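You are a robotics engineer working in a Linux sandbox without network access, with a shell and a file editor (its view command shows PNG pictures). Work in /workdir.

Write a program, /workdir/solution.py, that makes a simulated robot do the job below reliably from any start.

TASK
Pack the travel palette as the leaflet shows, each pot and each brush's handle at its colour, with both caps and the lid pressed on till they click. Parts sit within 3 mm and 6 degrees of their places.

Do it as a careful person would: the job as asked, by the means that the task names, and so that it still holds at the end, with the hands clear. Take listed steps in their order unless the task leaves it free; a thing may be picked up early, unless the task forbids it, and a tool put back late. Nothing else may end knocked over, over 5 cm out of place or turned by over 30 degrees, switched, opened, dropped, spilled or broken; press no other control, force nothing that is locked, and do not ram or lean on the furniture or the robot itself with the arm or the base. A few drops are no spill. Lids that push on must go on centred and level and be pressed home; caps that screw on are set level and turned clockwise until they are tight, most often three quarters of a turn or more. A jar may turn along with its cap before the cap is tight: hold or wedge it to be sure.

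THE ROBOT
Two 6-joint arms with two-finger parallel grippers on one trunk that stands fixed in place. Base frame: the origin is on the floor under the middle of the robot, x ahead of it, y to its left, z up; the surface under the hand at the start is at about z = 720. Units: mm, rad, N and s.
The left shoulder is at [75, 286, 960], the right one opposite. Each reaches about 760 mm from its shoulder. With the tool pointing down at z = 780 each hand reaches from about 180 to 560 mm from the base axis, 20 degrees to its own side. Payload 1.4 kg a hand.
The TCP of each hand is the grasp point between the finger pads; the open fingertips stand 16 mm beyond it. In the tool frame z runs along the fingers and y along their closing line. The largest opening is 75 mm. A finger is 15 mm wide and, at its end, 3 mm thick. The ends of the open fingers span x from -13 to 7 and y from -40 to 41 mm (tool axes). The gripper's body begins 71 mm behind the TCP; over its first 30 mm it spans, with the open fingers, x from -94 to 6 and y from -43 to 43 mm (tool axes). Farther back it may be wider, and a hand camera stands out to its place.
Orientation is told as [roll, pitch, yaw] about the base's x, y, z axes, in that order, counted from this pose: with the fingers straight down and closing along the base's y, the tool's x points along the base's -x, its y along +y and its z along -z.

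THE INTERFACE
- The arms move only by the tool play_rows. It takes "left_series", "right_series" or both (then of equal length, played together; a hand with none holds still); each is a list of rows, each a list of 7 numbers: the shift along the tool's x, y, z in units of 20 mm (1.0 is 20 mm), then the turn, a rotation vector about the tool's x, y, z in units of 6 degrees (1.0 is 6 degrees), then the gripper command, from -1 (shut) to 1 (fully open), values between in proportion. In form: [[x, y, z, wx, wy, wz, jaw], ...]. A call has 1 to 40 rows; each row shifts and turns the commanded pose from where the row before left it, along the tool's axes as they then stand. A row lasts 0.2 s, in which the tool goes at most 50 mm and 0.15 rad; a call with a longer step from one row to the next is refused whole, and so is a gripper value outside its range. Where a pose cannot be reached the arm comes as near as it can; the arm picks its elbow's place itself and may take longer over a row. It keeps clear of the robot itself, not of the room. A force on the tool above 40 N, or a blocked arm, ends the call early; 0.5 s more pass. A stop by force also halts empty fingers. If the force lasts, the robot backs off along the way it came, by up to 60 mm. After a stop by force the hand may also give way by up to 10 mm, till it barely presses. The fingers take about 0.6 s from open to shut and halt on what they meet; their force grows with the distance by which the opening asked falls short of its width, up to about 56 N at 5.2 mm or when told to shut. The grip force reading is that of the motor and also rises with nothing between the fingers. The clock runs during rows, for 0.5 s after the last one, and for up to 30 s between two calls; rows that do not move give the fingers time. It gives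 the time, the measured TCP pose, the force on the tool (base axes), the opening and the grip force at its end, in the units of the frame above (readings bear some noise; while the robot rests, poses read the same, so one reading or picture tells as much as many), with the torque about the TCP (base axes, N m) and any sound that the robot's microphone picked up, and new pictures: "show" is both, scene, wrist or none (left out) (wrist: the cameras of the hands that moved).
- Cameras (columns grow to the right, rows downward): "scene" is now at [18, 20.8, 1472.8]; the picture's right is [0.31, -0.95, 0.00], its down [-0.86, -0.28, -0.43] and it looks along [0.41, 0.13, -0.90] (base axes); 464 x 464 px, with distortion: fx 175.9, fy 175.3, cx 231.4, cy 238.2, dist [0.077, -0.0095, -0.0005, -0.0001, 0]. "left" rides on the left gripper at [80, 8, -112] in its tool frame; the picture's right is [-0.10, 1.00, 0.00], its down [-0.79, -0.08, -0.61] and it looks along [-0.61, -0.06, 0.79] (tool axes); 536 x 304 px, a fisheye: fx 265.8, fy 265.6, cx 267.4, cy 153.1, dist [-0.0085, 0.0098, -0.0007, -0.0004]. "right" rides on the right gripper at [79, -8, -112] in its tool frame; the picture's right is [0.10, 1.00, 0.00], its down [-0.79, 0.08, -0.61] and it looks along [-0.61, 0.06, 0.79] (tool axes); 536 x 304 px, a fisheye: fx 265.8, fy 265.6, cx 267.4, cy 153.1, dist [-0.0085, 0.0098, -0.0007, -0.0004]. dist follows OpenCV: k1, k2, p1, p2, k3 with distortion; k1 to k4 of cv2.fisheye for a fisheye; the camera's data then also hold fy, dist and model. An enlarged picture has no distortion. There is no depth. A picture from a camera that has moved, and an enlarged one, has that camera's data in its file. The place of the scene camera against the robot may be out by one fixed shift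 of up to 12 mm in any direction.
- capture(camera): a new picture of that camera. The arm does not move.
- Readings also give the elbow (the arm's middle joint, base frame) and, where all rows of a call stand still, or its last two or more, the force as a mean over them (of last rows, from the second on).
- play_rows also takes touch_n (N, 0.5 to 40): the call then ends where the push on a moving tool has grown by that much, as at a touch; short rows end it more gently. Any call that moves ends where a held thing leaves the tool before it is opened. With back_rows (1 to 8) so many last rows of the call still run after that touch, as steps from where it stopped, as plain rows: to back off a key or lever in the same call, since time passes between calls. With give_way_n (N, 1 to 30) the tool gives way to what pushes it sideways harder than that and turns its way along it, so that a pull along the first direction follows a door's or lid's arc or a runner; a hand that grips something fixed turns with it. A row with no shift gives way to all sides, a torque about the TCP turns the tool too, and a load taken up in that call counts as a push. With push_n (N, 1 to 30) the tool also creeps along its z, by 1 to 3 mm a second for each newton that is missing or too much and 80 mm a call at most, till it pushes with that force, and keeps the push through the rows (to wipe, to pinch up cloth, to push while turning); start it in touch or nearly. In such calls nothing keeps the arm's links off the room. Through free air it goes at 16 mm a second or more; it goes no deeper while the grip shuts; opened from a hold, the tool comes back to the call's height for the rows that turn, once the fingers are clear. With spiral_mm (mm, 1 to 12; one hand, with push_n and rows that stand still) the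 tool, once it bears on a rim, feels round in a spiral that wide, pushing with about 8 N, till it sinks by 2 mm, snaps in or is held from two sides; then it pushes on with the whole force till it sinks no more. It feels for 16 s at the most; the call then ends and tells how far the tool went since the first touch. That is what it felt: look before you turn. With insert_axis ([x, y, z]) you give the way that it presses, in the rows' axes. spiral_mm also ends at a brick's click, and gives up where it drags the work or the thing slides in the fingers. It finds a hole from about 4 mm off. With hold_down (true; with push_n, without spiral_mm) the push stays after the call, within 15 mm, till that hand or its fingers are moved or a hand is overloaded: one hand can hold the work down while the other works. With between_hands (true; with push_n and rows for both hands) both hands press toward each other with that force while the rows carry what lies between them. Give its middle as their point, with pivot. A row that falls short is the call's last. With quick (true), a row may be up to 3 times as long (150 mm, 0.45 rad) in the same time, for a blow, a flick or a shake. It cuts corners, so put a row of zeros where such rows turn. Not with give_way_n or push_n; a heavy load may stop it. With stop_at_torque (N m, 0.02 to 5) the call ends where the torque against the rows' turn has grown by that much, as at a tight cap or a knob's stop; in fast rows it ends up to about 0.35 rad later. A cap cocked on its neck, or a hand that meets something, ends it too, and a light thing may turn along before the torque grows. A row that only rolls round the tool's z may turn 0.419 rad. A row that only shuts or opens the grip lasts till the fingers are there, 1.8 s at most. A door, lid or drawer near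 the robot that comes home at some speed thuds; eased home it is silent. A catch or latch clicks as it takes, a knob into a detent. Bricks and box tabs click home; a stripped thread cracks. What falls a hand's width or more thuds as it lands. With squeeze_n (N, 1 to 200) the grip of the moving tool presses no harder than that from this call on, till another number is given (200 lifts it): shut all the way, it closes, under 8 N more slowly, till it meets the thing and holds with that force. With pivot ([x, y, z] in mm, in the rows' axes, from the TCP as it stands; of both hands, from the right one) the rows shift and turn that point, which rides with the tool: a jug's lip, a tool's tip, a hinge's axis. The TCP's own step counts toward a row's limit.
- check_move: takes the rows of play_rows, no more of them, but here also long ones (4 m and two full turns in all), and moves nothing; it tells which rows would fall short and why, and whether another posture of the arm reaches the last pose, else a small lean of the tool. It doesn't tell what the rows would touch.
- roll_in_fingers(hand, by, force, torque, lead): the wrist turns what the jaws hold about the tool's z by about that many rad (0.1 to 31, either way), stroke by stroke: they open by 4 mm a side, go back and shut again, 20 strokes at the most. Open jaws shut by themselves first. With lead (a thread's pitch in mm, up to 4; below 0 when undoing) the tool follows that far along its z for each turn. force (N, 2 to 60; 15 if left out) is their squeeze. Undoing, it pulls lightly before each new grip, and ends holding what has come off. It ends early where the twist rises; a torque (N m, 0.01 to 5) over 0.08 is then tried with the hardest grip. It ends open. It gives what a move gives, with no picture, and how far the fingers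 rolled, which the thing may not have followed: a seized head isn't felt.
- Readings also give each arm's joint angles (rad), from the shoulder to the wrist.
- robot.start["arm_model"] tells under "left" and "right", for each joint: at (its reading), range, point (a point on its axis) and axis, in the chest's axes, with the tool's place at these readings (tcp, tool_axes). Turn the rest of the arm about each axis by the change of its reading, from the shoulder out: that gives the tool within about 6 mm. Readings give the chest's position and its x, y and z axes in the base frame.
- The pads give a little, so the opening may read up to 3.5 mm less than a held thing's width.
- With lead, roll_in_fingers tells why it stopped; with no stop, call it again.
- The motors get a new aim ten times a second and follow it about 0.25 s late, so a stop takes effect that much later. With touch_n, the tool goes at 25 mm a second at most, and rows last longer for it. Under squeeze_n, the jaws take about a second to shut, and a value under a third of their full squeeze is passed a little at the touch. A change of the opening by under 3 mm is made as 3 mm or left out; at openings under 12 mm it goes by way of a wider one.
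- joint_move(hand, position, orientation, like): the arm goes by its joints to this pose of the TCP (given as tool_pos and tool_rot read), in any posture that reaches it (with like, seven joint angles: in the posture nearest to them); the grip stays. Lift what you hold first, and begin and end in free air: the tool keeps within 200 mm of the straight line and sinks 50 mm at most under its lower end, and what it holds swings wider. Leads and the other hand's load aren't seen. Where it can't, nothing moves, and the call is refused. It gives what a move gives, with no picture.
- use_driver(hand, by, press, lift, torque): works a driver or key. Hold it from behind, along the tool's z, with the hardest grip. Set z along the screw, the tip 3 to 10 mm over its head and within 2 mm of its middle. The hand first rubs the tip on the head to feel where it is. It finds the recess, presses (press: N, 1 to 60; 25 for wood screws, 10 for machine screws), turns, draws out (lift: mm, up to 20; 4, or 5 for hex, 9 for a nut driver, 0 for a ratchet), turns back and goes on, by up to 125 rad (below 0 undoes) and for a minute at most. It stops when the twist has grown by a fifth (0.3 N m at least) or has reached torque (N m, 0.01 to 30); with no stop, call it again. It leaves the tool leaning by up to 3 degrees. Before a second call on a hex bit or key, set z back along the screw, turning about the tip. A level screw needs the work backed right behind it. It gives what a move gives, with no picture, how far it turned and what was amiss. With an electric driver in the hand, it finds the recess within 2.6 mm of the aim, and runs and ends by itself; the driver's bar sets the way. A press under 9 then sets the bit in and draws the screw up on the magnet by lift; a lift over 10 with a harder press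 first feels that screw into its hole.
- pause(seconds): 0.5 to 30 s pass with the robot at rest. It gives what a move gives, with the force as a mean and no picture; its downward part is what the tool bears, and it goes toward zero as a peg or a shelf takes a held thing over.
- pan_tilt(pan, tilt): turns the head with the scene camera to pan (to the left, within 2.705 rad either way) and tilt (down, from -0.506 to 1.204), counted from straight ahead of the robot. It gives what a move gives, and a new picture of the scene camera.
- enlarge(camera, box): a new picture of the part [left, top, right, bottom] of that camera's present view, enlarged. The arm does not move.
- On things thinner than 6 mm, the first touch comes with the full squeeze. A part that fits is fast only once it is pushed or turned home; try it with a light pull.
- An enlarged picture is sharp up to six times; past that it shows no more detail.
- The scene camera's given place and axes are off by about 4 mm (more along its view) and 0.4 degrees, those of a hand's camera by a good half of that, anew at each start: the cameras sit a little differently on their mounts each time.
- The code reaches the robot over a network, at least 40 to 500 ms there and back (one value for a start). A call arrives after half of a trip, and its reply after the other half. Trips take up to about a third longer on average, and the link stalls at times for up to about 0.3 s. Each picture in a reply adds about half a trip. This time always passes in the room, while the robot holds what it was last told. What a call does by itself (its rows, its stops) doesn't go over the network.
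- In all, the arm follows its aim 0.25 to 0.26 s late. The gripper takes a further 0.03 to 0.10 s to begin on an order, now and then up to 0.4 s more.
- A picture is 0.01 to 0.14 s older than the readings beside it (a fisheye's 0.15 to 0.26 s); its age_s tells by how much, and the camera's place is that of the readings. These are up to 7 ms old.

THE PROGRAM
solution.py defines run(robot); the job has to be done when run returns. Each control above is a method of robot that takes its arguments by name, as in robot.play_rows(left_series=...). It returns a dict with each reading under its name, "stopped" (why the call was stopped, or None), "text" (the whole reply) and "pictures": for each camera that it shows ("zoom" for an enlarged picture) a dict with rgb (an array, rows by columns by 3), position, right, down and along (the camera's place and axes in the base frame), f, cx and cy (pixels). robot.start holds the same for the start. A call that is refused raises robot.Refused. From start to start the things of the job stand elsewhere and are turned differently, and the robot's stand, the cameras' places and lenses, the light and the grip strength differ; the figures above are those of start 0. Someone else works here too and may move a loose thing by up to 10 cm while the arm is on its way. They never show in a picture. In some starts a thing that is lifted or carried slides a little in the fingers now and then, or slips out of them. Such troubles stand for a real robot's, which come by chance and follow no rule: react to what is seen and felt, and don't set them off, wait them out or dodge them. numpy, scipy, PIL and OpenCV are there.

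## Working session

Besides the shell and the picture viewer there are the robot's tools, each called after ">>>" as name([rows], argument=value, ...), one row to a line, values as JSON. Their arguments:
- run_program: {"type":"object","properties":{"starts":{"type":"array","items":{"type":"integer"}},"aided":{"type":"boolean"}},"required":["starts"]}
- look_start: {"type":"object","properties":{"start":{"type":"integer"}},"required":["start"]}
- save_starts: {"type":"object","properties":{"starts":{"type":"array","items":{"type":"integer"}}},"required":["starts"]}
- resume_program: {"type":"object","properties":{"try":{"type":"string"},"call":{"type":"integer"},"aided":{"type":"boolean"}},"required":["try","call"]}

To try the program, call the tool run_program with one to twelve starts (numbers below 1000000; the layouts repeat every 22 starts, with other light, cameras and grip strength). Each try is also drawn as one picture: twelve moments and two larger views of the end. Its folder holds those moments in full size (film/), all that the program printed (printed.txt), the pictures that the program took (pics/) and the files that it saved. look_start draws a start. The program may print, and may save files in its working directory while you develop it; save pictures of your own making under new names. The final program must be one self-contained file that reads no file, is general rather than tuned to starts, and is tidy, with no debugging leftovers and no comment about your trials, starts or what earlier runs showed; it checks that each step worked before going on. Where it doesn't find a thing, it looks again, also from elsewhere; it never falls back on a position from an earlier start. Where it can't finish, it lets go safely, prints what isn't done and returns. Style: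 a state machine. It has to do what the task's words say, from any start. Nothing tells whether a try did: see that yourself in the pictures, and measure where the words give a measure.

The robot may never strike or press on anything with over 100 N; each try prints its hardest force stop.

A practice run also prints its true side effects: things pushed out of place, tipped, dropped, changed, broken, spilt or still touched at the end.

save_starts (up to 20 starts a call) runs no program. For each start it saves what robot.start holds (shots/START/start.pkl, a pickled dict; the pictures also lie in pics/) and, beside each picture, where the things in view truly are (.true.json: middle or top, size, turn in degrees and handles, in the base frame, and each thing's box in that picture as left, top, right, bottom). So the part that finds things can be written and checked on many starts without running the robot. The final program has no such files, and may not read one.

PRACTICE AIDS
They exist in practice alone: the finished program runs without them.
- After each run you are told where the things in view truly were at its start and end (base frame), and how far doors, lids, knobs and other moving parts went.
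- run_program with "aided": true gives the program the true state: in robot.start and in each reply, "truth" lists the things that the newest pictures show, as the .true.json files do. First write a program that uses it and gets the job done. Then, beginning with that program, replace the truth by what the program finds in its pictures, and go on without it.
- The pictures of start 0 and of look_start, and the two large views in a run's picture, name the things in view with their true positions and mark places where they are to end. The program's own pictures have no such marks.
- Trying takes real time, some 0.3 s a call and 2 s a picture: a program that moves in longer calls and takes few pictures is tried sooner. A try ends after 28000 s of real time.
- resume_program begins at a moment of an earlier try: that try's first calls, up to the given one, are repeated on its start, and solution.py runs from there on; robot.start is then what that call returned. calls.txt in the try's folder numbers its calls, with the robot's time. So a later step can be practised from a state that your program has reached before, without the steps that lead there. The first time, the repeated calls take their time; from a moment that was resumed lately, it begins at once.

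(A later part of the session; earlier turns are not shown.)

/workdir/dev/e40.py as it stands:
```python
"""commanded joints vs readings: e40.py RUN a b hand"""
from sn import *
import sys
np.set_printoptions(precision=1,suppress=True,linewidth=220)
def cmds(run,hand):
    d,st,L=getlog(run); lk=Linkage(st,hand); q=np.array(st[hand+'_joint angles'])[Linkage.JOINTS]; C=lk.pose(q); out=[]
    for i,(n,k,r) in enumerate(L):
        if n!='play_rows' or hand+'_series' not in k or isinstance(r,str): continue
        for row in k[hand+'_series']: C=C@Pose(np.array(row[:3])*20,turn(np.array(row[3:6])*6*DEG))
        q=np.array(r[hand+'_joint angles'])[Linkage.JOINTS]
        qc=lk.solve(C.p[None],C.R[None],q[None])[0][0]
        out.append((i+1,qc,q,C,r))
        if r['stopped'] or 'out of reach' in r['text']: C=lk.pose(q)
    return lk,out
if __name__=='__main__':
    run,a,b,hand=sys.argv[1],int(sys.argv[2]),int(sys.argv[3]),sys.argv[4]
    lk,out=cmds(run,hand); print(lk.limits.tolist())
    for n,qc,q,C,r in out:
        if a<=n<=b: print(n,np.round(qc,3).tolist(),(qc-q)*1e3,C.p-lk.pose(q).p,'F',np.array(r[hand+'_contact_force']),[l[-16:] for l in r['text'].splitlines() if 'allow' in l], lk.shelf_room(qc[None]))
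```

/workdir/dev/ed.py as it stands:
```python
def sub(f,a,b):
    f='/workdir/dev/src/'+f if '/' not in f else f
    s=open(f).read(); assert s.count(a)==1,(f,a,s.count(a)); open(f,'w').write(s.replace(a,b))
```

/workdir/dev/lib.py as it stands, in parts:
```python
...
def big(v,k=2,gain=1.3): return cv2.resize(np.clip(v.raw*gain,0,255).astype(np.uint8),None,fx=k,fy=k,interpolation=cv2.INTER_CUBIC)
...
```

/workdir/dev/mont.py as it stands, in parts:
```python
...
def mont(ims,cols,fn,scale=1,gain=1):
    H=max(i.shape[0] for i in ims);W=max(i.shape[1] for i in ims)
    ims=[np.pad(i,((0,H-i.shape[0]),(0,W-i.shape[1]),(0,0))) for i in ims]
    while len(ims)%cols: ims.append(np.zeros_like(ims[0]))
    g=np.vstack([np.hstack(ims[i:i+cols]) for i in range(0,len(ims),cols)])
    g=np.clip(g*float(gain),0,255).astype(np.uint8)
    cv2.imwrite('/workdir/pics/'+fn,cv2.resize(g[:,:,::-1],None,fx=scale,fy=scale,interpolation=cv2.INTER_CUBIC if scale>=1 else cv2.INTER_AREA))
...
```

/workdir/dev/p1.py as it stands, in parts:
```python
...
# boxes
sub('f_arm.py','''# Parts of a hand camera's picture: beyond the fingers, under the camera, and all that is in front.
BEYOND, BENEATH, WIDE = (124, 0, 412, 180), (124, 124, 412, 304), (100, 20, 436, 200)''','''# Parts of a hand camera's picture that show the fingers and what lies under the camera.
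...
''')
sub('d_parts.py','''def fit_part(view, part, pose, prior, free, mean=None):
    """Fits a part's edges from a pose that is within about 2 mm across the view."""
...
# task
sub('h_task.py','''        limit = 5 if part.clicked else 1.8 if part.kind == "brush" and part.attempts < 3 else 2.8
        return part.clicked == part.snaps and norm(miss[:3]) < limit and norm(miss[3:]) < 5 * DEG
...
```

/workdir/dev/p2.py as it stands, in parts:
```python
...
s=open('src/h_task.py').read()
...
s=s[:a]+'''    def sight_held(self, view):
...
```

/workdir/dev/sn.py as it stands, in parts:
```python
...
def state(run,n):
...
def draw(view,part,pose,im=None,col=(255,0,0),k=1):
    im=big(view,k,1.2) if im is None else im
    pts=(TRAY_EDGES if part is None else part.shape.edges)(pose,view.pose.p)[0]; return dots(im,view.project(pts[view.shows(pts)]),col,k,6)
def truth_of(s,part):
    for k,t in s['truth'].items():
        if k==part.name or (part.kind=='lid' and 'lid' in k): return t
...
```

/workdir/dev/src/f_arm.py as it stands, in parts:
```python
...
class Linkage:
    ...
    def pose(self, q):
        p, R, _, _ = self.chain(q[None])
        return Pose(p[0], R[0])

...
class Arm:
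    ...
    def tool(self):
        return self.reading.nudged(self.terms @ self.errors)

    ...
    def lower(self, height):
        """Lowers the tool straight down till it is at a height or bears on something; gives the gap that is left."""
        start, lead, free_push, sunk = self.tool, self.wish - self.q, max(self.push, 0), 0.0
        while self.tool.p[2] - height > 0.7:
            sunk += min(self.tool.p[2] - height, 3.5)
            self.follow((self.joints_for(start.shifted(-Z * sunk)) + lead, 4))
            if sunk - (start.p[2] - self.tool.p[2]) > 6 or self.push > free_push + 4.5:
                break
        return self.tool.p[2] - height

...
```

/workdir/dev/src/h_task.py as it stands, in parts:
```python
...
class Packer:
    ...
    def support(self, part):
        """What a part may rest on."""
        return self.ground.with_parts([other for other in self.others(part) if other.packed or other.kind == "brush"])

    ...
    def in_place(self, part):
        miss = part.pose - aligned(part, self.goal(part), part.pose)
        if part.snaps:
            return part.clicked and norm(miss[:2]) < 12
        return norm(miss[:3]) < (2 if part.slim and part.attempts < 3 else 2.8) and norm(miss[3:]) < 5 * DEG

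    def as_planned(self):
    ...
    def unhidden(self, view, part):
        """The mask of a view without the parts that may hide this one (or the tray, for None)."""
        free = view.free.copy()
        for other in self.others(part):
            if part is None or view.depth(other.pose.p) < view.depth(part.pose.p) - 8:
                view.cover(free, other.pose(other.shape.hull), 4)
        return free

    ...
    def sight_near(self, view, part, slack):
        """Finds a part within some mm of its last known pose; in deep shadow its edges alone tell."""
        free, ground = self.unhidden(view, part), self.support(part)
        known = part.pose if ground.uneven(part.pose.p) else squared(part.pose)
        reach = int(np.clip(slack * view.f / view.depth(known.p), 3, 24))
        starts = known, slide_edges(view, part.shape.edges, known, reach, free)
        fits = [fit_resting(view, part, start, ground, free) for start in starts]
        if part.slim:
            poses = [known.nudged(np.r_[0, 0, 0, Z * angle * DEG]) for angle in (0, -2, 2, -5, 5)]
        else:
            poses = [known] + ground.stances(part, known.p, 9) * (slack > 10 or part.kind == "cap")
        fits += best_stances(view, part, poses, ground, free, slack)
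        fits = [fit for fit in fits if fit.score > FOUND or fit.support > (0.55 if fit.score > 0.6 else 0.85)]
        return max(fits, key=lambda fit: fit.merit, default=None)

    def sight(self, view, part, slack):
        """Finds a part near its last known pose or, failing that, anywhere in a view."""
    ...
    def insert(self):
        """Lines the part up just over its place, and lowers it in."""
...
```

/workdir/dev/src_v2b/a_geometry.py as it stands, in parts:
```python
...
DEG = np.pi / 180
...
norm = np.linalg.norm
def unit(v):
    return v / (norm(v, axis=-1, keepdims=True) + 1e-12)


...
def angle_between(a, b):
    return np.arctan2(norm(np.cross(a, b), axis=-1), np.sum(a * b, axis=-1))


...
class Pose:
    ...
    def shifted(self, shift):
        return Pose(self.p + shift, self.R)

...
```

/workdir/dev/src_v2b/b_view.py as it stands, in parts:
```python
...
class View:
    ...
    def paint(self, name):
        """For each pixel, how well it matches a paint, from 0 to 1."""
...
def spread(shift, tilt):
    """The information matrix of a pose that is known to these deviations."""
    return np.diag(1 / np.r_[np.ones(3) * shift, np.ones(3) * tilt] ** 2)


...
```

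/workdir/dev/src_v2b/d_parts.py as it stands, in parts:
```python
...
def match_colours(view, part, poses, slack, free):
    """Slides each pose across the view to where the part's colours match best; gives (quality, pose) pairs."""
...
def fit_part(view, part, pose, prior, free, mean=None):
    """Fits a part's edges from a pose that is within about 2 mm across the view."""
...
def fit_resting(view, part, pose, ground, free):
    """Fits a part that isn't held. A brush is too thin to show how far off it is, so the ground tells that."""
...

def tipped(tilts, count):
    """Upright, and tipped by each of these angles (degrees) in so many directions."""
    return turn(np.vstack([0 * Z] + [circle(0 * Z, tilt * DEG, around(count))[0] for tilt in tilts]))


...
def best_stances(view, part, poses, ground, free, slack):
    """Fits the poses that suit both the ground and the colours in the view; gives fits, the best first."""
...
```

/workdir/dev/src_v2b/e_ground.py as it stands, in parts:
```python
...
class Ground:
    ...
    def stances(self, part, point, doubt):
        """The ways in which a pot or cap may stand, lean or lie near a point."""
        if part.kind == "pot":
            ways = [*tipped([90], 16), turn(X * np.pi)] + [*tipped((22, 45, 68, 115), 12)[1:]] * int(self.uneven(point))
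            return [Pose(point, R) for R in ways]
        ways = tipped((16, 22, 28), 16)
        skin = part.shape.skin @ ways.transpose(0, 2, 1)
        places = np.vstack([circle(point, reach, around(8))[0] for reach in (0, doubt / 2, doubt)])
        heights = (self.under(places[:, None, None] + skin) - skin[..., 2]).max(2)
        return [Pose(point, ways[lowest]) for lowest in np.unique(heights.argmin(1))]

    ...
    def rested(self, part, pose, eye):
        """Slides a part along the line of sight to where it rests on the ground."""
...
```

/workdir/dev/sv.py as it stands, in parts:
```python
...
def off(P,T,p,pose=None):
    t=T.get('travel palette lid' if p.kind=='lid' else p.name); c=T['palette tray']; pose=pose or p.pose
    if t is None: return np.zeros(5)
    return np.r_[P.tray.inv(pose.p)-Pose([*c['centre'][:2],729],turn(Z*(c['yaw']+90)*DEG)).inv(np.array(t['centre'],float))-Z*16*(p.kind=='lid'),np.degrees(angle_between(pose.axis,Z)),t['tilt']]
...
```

View /workdir/pics/m.png

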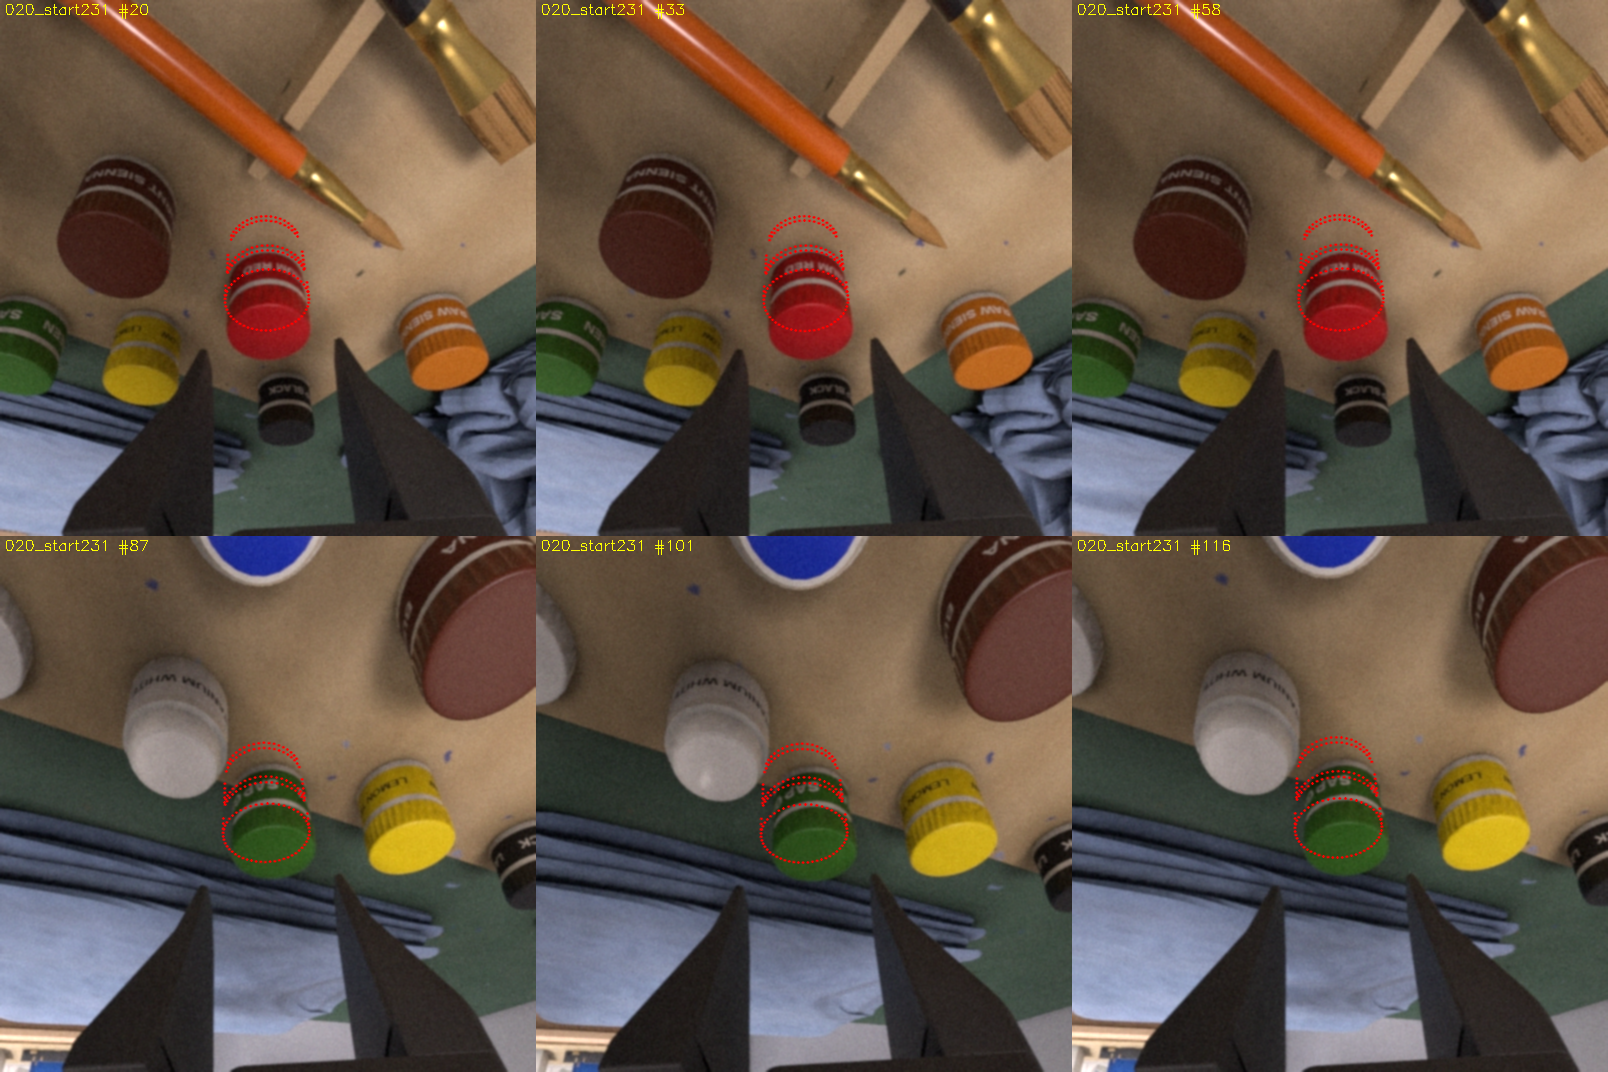

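```bash
cd /workdir/dev; export OMP_NUM_THREADS=1; cat lib.py; cat t16.py; cat > e45.py <<'EOF'
from sn import *
import lib
np.set_printoptions(precision=1,suppress=True,linewidth=220)
ims=[]
for a in sys.argv[1:]:
    run,n=a.split(':'); P,arm,v,s=state(run,int(n)); part=P.part
    free,ground=P.unhidden(v,part),P.support(part); known=part.pose; slack=22
    print(a,known.p,truth_of(s,part)['centre'],s['truth']['palette tray']['centre'],P.tray.p,'free',free.mean())
    poses=[known]+ground.stances(part,known.p,9)
    rs=[ground.rested(part,p,v.pose.p) for p in poses]
    im=big(v,1,1.3); im[free==0]//=3
    for k,(q,p) in enumerate(match_colours(v,part,rs,slack,free)[:7]):
        r=ground.rested(part,p,v.pose.p); f=fit_resting(v,part,r,ground,free)
        print('  %.2f'%q,p.p-known.p,'tilt %.0f'%np.degrees(angle_between(p.axis,Z)),r.p-known.p,f.pose.p-known.p,'s%.2f c%.2f'%(f.support,f.colour))
    q,p=match_colours(v,part,[known],slack,free)[0]; r=ground.rested(part,p,v.pose.p)
    for st in (p,r):
        f=fit_resting(v,part,st,ground,free); print(' upright %.2f'%q,st.p-known.p,f.pose.p-known.p,'s%.2f c%.2f'%(f.support,f.colour))
    ims+=[draw(v,part,p,im,(0,255,255)),np.uint8(np.dstack([v.paint(part.paint),v.paint('white'),v.paint('white')])*255)]
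mont(ims,4,'m.png',scale=.7)
EOF
python e45.py 020_start231:20 020_start231:87 020_start231:116 020_start235:258
```

```text
import glob,pickle,time,sys
exec(''.join(open(f).read() for f in sorted(glob.glob('/workdir/dev/src/*.py'))))
from mont import *
np.set_printoptions(precision=2,suppress=True,linewidth=200)
R010=[110,111,114,115,116,117,119,120,124,128,129,130]
def dots(im,px,col=(255,0,0),k=2,r=8):
    for u in px:
        if np.abs(u).max()<1e4: cv2.circle(im,tuple(((u*k+(k-1)/2)*8).astype(int)),r,col,-1,cv2.LINE_AA,3)
    return im
def big(v,k=2,gain=1.3): return cv2.resize(np.clip(v.raw*gain,0,255).astype(np.uint8),None,fx=k,fy=k,interpolation=cv2.INTER_CUBIC)
def tool(r,h): return Pose(r[h+'_tool_pos'],Rotation.from_euler('xyz',r[h+'_tool_rot']).as_matrix()@TOOL_DOWN)
"""All track() calls against truth; prints the bad ones.  args: RUN or RUN:n:n"""
from sv import *
for a in sys.argv[1:]:
    run=a.split(':')[0]; st,L,S=load(run); out=[]; N=0; t0=time.time()
    for n in [int(x) for x in a.split(':')[1:]] or S:
        s=S[n]; w=s['where']
        if 'track' not in w: continue
        P,arm,v,s=state(run,n); T=dict(s['truth']); T.setdefault('palette tray',dict(centre=[*(np.round((P.board.p[:2]-[15,30])/50)*50+[15,30]),742],yaw=-90))
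        k=[x for x in w if x in('approach','grasp','verify','seek')][0]; b=off(P,T,P.part); N+=1
        if norm(b[:3])>120: continue
        ok=P.track(6 if k=='grasp' else 8 if k=='verify' and P.move.final else 22); e=off(P,T,P.part)
        if not ok or norm(e[:3])>5 or abs(e[3]-e[4])>8 or ':' in a: out.append('%d%s %s:%.0f,%.0f,%.0f t%.0f/%.0f%s'%(n,k[0].upper(),P.part.paint[:3]+P.part.kind[0],*e,'' if ok else ' NONE'))
    print(run,N,'%.0fs'%(time.time()-t0),' | '.join(out),flush=True)
020_start231:20 [ 423.5 -107.5  747.3] [430.0, -115.0, 747.0] [365.0, 230.0, 742.0] [356.9 238.2 729. ] free 0.7507518378257964
  0.55 [ 4.5 -6.6 12.7] tilt 0 [ 12.6 -16.8   0. ] [ 12.1 -16.1   1.4] s0.47 c0.53
  0.54 [ 5.7 -5.7 12.7] tilt 0 [ 13.9 -15.8  -0. ] [ 13.8 -15.4   0.8] s0.46 c0.53
  0.33 [ 7.1 -7.6 14.4] tilt 90 [ 17.2 -20.1  -0.8] [ 17.2 -20.5  -0.6] s0.32 c0.36
  0.31 [ 5.9 -8.5 14.4] tilt 90 [ 15.9 -21.1  -0.8] [ 16.5 -20.1  -0.2] s0.40 c0.34
  0.22 [ 5.8 -8.5 14.5] tilt 90 [ 15.8 -21.   -0.7] [ 17.  -21.9  -2.3] s0.35 c0.29
  0.21 [ 4.7 -9.4 14.3] tilt 90 [ 14.5 -22.   -0.8] [ 15.8 -21.3  -1.4] s0.42 c0.25
  0.19 [ 7.5 -8.2 15.8] tilt 90 [ 18.7 -22.   -0.7] [ 23.3 -27.1  -7.2] s0.39 c0.35
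 upright 0.55 [ 4.5 -6.6 12.7] [ 5.6 -6.7  9.9] s0.92 c0.59
 upright 0.55 [ 12.6 -16.8   0. ] [ 12.1 -16.1   1.4] s0.47 c0.53
020_start231:87 [ 341.9 -199.9  747.3] [348.0, -207.0, 747.0] [365.0, 230.0, 742.0] [356.9 238.2 729. ] free 0.7227980897750056
  0.58 [ 4.5 -3.3  9.4] tilt 0 [ 14.3 -21.4  -9. ] [ 12.5 -16.2  -4.7] s0.51 c0.51
  0.58 [ 4.5 -3.3  9.4] tilt 0 [ 14.3 -21.4  -9. ] [ 12.5 -16.2  -4.7] s0.51 c0.51
  0.55 [ 2.4  1.  10.1] tilt 22 [ 10.1 -13.   -4.6] [  9.6 -13.1  -6.4] s0.37 c0.52
  0.50 [ 2.6  0.4 11.5] tilt 22 [ 11.1 -15.2  -4.6] [ 10.8 -14.6  -2.3] s0.36 c0.56
  0.48 [-0.3 -0.7 13.7] tilt 45 [  8.6 -17.9  -3.6] [  8.8 -19.2  -5.2] s0.49 c0.46
  0.47 [ 5.8 -6.1  8.3] tilt 68 [ 13.2 -19.8  -5.4] [ 12.4 -20.7  -5.6] s0.35 c0.43
  0.44 [ 5.1  1.9 14. ] tilt 45 [ 15.  -15.2  -3.5] [ 13.7 -11.6  -1.1] s0.41 c0.52
 upright 0.58 [ 4.5 -3.3  9.4] [ 5.9 -5.8  7. ] s0.49 c0.48
 upright 0.58 [ 14.3 -21.4  -9. ] [ 12.5 -16.2  -4.7] s0.51 c0.51
020_start231:116 [ 341.4 -199.5  747.2] [348.0, -207.0, 747.0] [365.0, 230.0, 742.0] [356.9 238.2 729. ] free 0.7261604756070394
  0.60 [ 4.4 -3.3  9.4] tilt 0 [ 14.  -21.2  -9. ] [ 11.3 -17.1  -4.2] s0.42 c0.51
  0.60 [ 4.4 -3.3  9.4] tilt 0 [ 14.  -21.2  -9. ] [ 11.6 -16.9  -4.2] s0.45 c0.51
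  0.57 [ 2.7  0.3 11.5] tilt 22 [ 10.9 -15.1  -4.6] [  8.8 -11.7   1.4] s0.43 c0.55
  0.51 [ 2.7  0.3 11.5] tilt 22 [ 10.9 -15.1  -4.6] [  9.7 -14.   -1.2] s0.38 c0.52
  0.49 [ 1.4 -0.7 15.1] tilt 45 [ 11.  -19.4  -3.6] [  9.5 -16.9  -3.5] s0.47 c0.53
  0.46 [ 6.  -6.7  9.7] tilt 68 [ 14.  -21.9  -5.4] [ 12.8 -20.8  -4.7] s0.24 c0.43
  0.44 [ 5.2  1.9 14. ] tilt 45 [ 14.7 -15.1  -3.5] [ 14.  -16.2  -4.8] s0.41 c0.54
 upright 0.60 [ 4.4 -3.3  9.4] [ 5.8 -5.9  7.3] s0.41 c0.54
 upright 0.60 [ 14.  -21.2  -9. ] [ 11.5 -16.7  -4. ] s0.45 c0.52
020_start235:258 [557.5 -75.3 747.3] [475.0, -103.0, 747.0] [415.0, 280.0, 742.0] [404.3 279.9 729. ] free 0.810021719759412
  -0.94 [-0.  24.6 16.3] tilt 90 [13.8 35.1 -0.8] [13.  35.4 -1.6] s0.06 c-0.94
  -0.94 [-2.9 21.4 21.4] tilt 115 [17.7 36.8 -3.8] [17.1 37.6 -4.5] s0.04 c-0.94
  -0.94 [-0.1 24.5 16.4] tilt 90 [13.7 35.  -0.7] [14.7 33.9 -1.1] s0.05 c-0.95
  -0.95 [-3.6 22.8 21.2] tilt 115 [16.8 38.4 -3.8] [16.4 38.5 -2.5] s0.04 c-0.94
  -0.95 [-0.  24.6 16.3] tilt 90 [13.8 35.1 -0.8] [13.2 36.5 -1.6] s0.04 c-0.94
  -0.95 [-1.7 22.  19.7] tilt 68 [12.3 32.5  2.6] [12.6 30.3  5.5] s0.12 c-0.94
  -0.96 [-2.9 21.5 21.3] tilt 115 [12.8 33.2  2.2] [13.4 32.1  2.4] s0.03 c-0.96
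 upright -0.97 [ 3.  17.7 17.3] [ 3.4 17.6 16.8] s0.13 c-0.98
 upright -0.97 [25.2 32.5 -9. ] [23.2 32.3 -5.7] s0.07 c-0.98
```

View /workdir/pics/m.png

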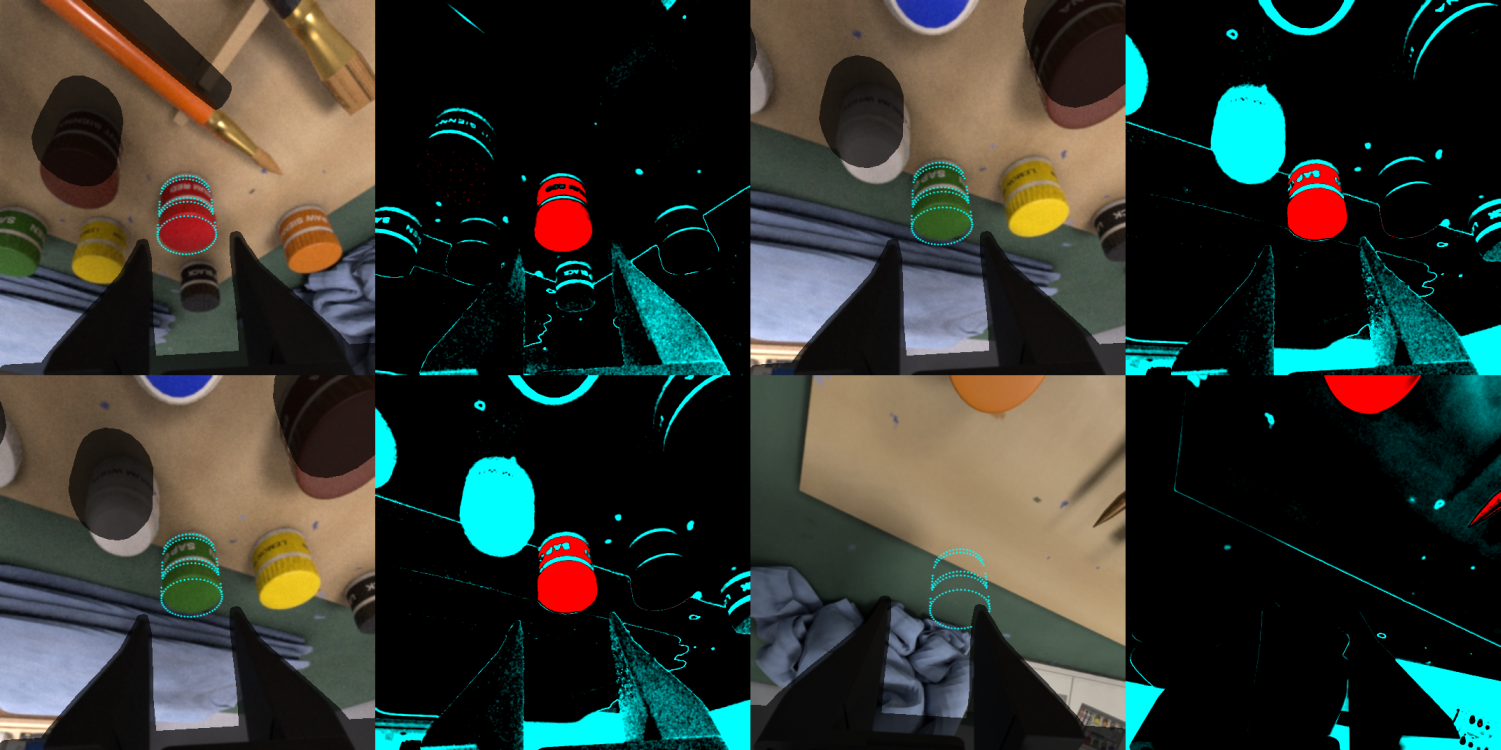

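```bash
cd /workdir/dev; export OMP_NUM_THREADS=1; python - <<'EOF'
from ed import sub
sub('d_parts.py','''def tipped(tilts, count):''','''def fit_freely(view, part, fit, free):
    """Tries a weak fit again from nearer and farther, since the camera's own pose may be well off."""
    fits, ray = [fit], unit(fit.pose.p - view.pose.p)
    for shift in (-21, -14, -7, 0, 7, 14) if fit.support < 0.75 and fit.colour > 0.3 else ():
        start = pose = fit.pose.shifted(ray * shift)
        for _ in range(3):
            fits.append(fit_part(view, part, pose, spread(10, 0.06), free, start))
            fits[-1].rare, pose = fit.rare, fits[-1].pose
    return max(fits, key=lambda fit: fit.merit)


def tipped(tilts, count):''')
sub('h_task.py','''        fits += best_stances(view, part, poses, ground, free, slack)
''','''        fits += best_stances(view, part, poses, ground, free, slack)
        if slack > 10 and not part.slim:
            slid = fit_resting(view, part, match_colours(view, part, [known], slack, free)[0][1], ground, free)
            fits += [fit_freely(view, part, fit, free) for fit in (slid, max(fits, key=lambda fit: fit.score))]
''')
EOF
python t16.py 020_start231:20:33:58:87:101:116; grep -v inspect ../runs/020_start231/debug.txt | sed -n '/PLAN lamp/,/Trouble/p' | head -12| cut -c1-140; (python t16.py 020_start2{20,23,24,25,26,28} > o1.txt &  python t16.py 020_start2{29,30,31,32,35,39} > o2.txt; wait; cat o1.txt o2.txt)
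```

```text
020_start231 6 3s 20A redp:2,-2,0 t0/0 | 33A redp:3,-2,0 t0/0 | 58A redp:2,-2,0 t0/0 | 87A grep:3,0,0 t0/0 | 101A grep:5,-4,0 t0/0 | 116A grep:4,-4,0 t0/0
#160 431s PLAN lamp black pot left -48/39>0/39 final
  #162 track A0 s0.85 c0.59 [ 2.7 -1.8 -0. ] z747.2 tilt0
  #165 track A0 s0.74 c0.39 [ 0.1 -0.4  0. ] z747.3 tilt0
  #170 lower from [0. 0.] to [-1.5  1.8  0.4  0.4  0. ] gap 3.3 F 0.7
Trouble in grasp: the fingers met something by the lamp black pot
#179 471s PLAN lamp black pot right -59/-20>12/-19 [217.9  -1.8 747.2]
  #181 track A0 s1.00 c0.74 [-1.2  0.   0. ] z747.3 tilt0
  #184 track A0 s0.97 c0.78 [-0.8 -0.5  0. ] z747.3 tilt0
  #190 lower from [0. 0.] to [ 0.7 -0.   0.  -0.3  0.1] gap 0.5 F 1.0
  #191 grasp open 33.8 [ 0.6 -0.   0.5 -0.1  0.1  0.2]
  #199 lower from [0.1 0.9] to [ 0.5  0.4 -0.1 -0.  -0.2] gap 9.8 F 3.4
  #206 track A0 s0.99 c0.37 [2.6 1.2 0. ] z747.3 tilt0
020_start220 69 19s 
020_start223 71 28s 
020_start224 75 29s 245V blup:-4,-5,2 t0/0 | 377V orap:-19,-11,0 t0/0 NONE | 564A whic:-4,-4,-5 t21/23 | 566A whic:-5,-4,-4 t21/23 | 569G whic:-6,-5,-6 t21/23 | 591V whic:-5,-4,-0 t0/0
020_start225 66 23s 456V whic:2,-4,-9 t0/143 | 458A whic:1,-4,1 t14/143 | 461G whic:2,-11,-9 t0/143 | 477A whic:8,-3,-17 t4/144 | 480G whic:6,-4,-9 t0/144 | 496A whic:-1,-0,5 t14/144 | 499G whic:4,-7,-11 t11/144 | 514A whic:-2,2,-0 t7/145 | 517G whic:-3,0,-2 t3/145 | 544V whic:-0,1,-0 t0/180 | 546S whic:0,0,-0 t0/180 | 549A whic:-0,2,-0 t0/180 | 552G whic:-1,1,-0 t0/180 | 738V whic:-1,2,-0 t0/180 | 740A whic:-1,2,-0 t0/180 | 743G whic:-1,2,-0 t0/180 | 851V whic:-1,2,-0 t0/180 | 853A whic:-2,2,-0 t0/180 | 856G whic:-1,2,-0 t0/180 | 970V whic:-2,2,-0 t0/180 | 972A whic:-1,1,-0 t0/180 | 975G whic:-0,1,-0 t0/180 | 1092V whic:-0,2,-0 t0/180 | 1094A whic:-1,0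,-0 t0/180 | 1097G whic:0,0,-0 t0/180 | 1209V whic:-2,2,-0 t0/180 | 1222A whic:-0,2,-0 t0/180
020_start226 66 25s 342V orap:-3,-4,0 t0/0
020_start228 63 14s 403V whic:-1,0,-0 t11/26
020_start229 67 23s 
020_start230 77 33s 
020_start231 65 29s 60A redp:8,-7,0 t0/0 | 63G redp:8,-7,0 t0/0 | 101A grep:5,-4,0 t0/0 | 116A grep:4,-4,0 t0/0 | 133A grep:5,-4,0 t0/0 | 136G grep:3,-5,0 t0/0 | 162A blap:5,-2,0 t0/0 | 165G blap:5,-2,0 t0/0
020_start232 56 27s 
020_start235 52 15s 258A orap:93,28,0 t0/0 NONE
020_start239 66 15s 332V orap:1,-6,1 t0/0
```

```bash
cd /workdir/dev; export OMP_NUM_THREADS=1; python - <<'EOF'
from ed import sub
sub('f_arm.py','self.tool.p[2]) > 6 or','self.tool.p[2]) > 8 or')
sub('h_task.py','''        return norm(miss[:3]) < (2 if part.slim and part.attempts < 3 else 2.8) and norm(miss[3:]) < 5 * DEG
''','''        if part.kind == "pot":
            return norm(miss[:2]) < 3 and -4 < miss[2] < 2.5 and norm(miss[3:]) < 5 * DEG
        return norm(miss[:3]) < (2 if part.attempts < 3 else 2.6) and norm(miss[3:]) < 3 * DEG
''')
EOF
./build.sh; python -c "import sys; sys.path.insert(0,'/workdir'); import solution"
```

```text
2052 ../solution.py
```

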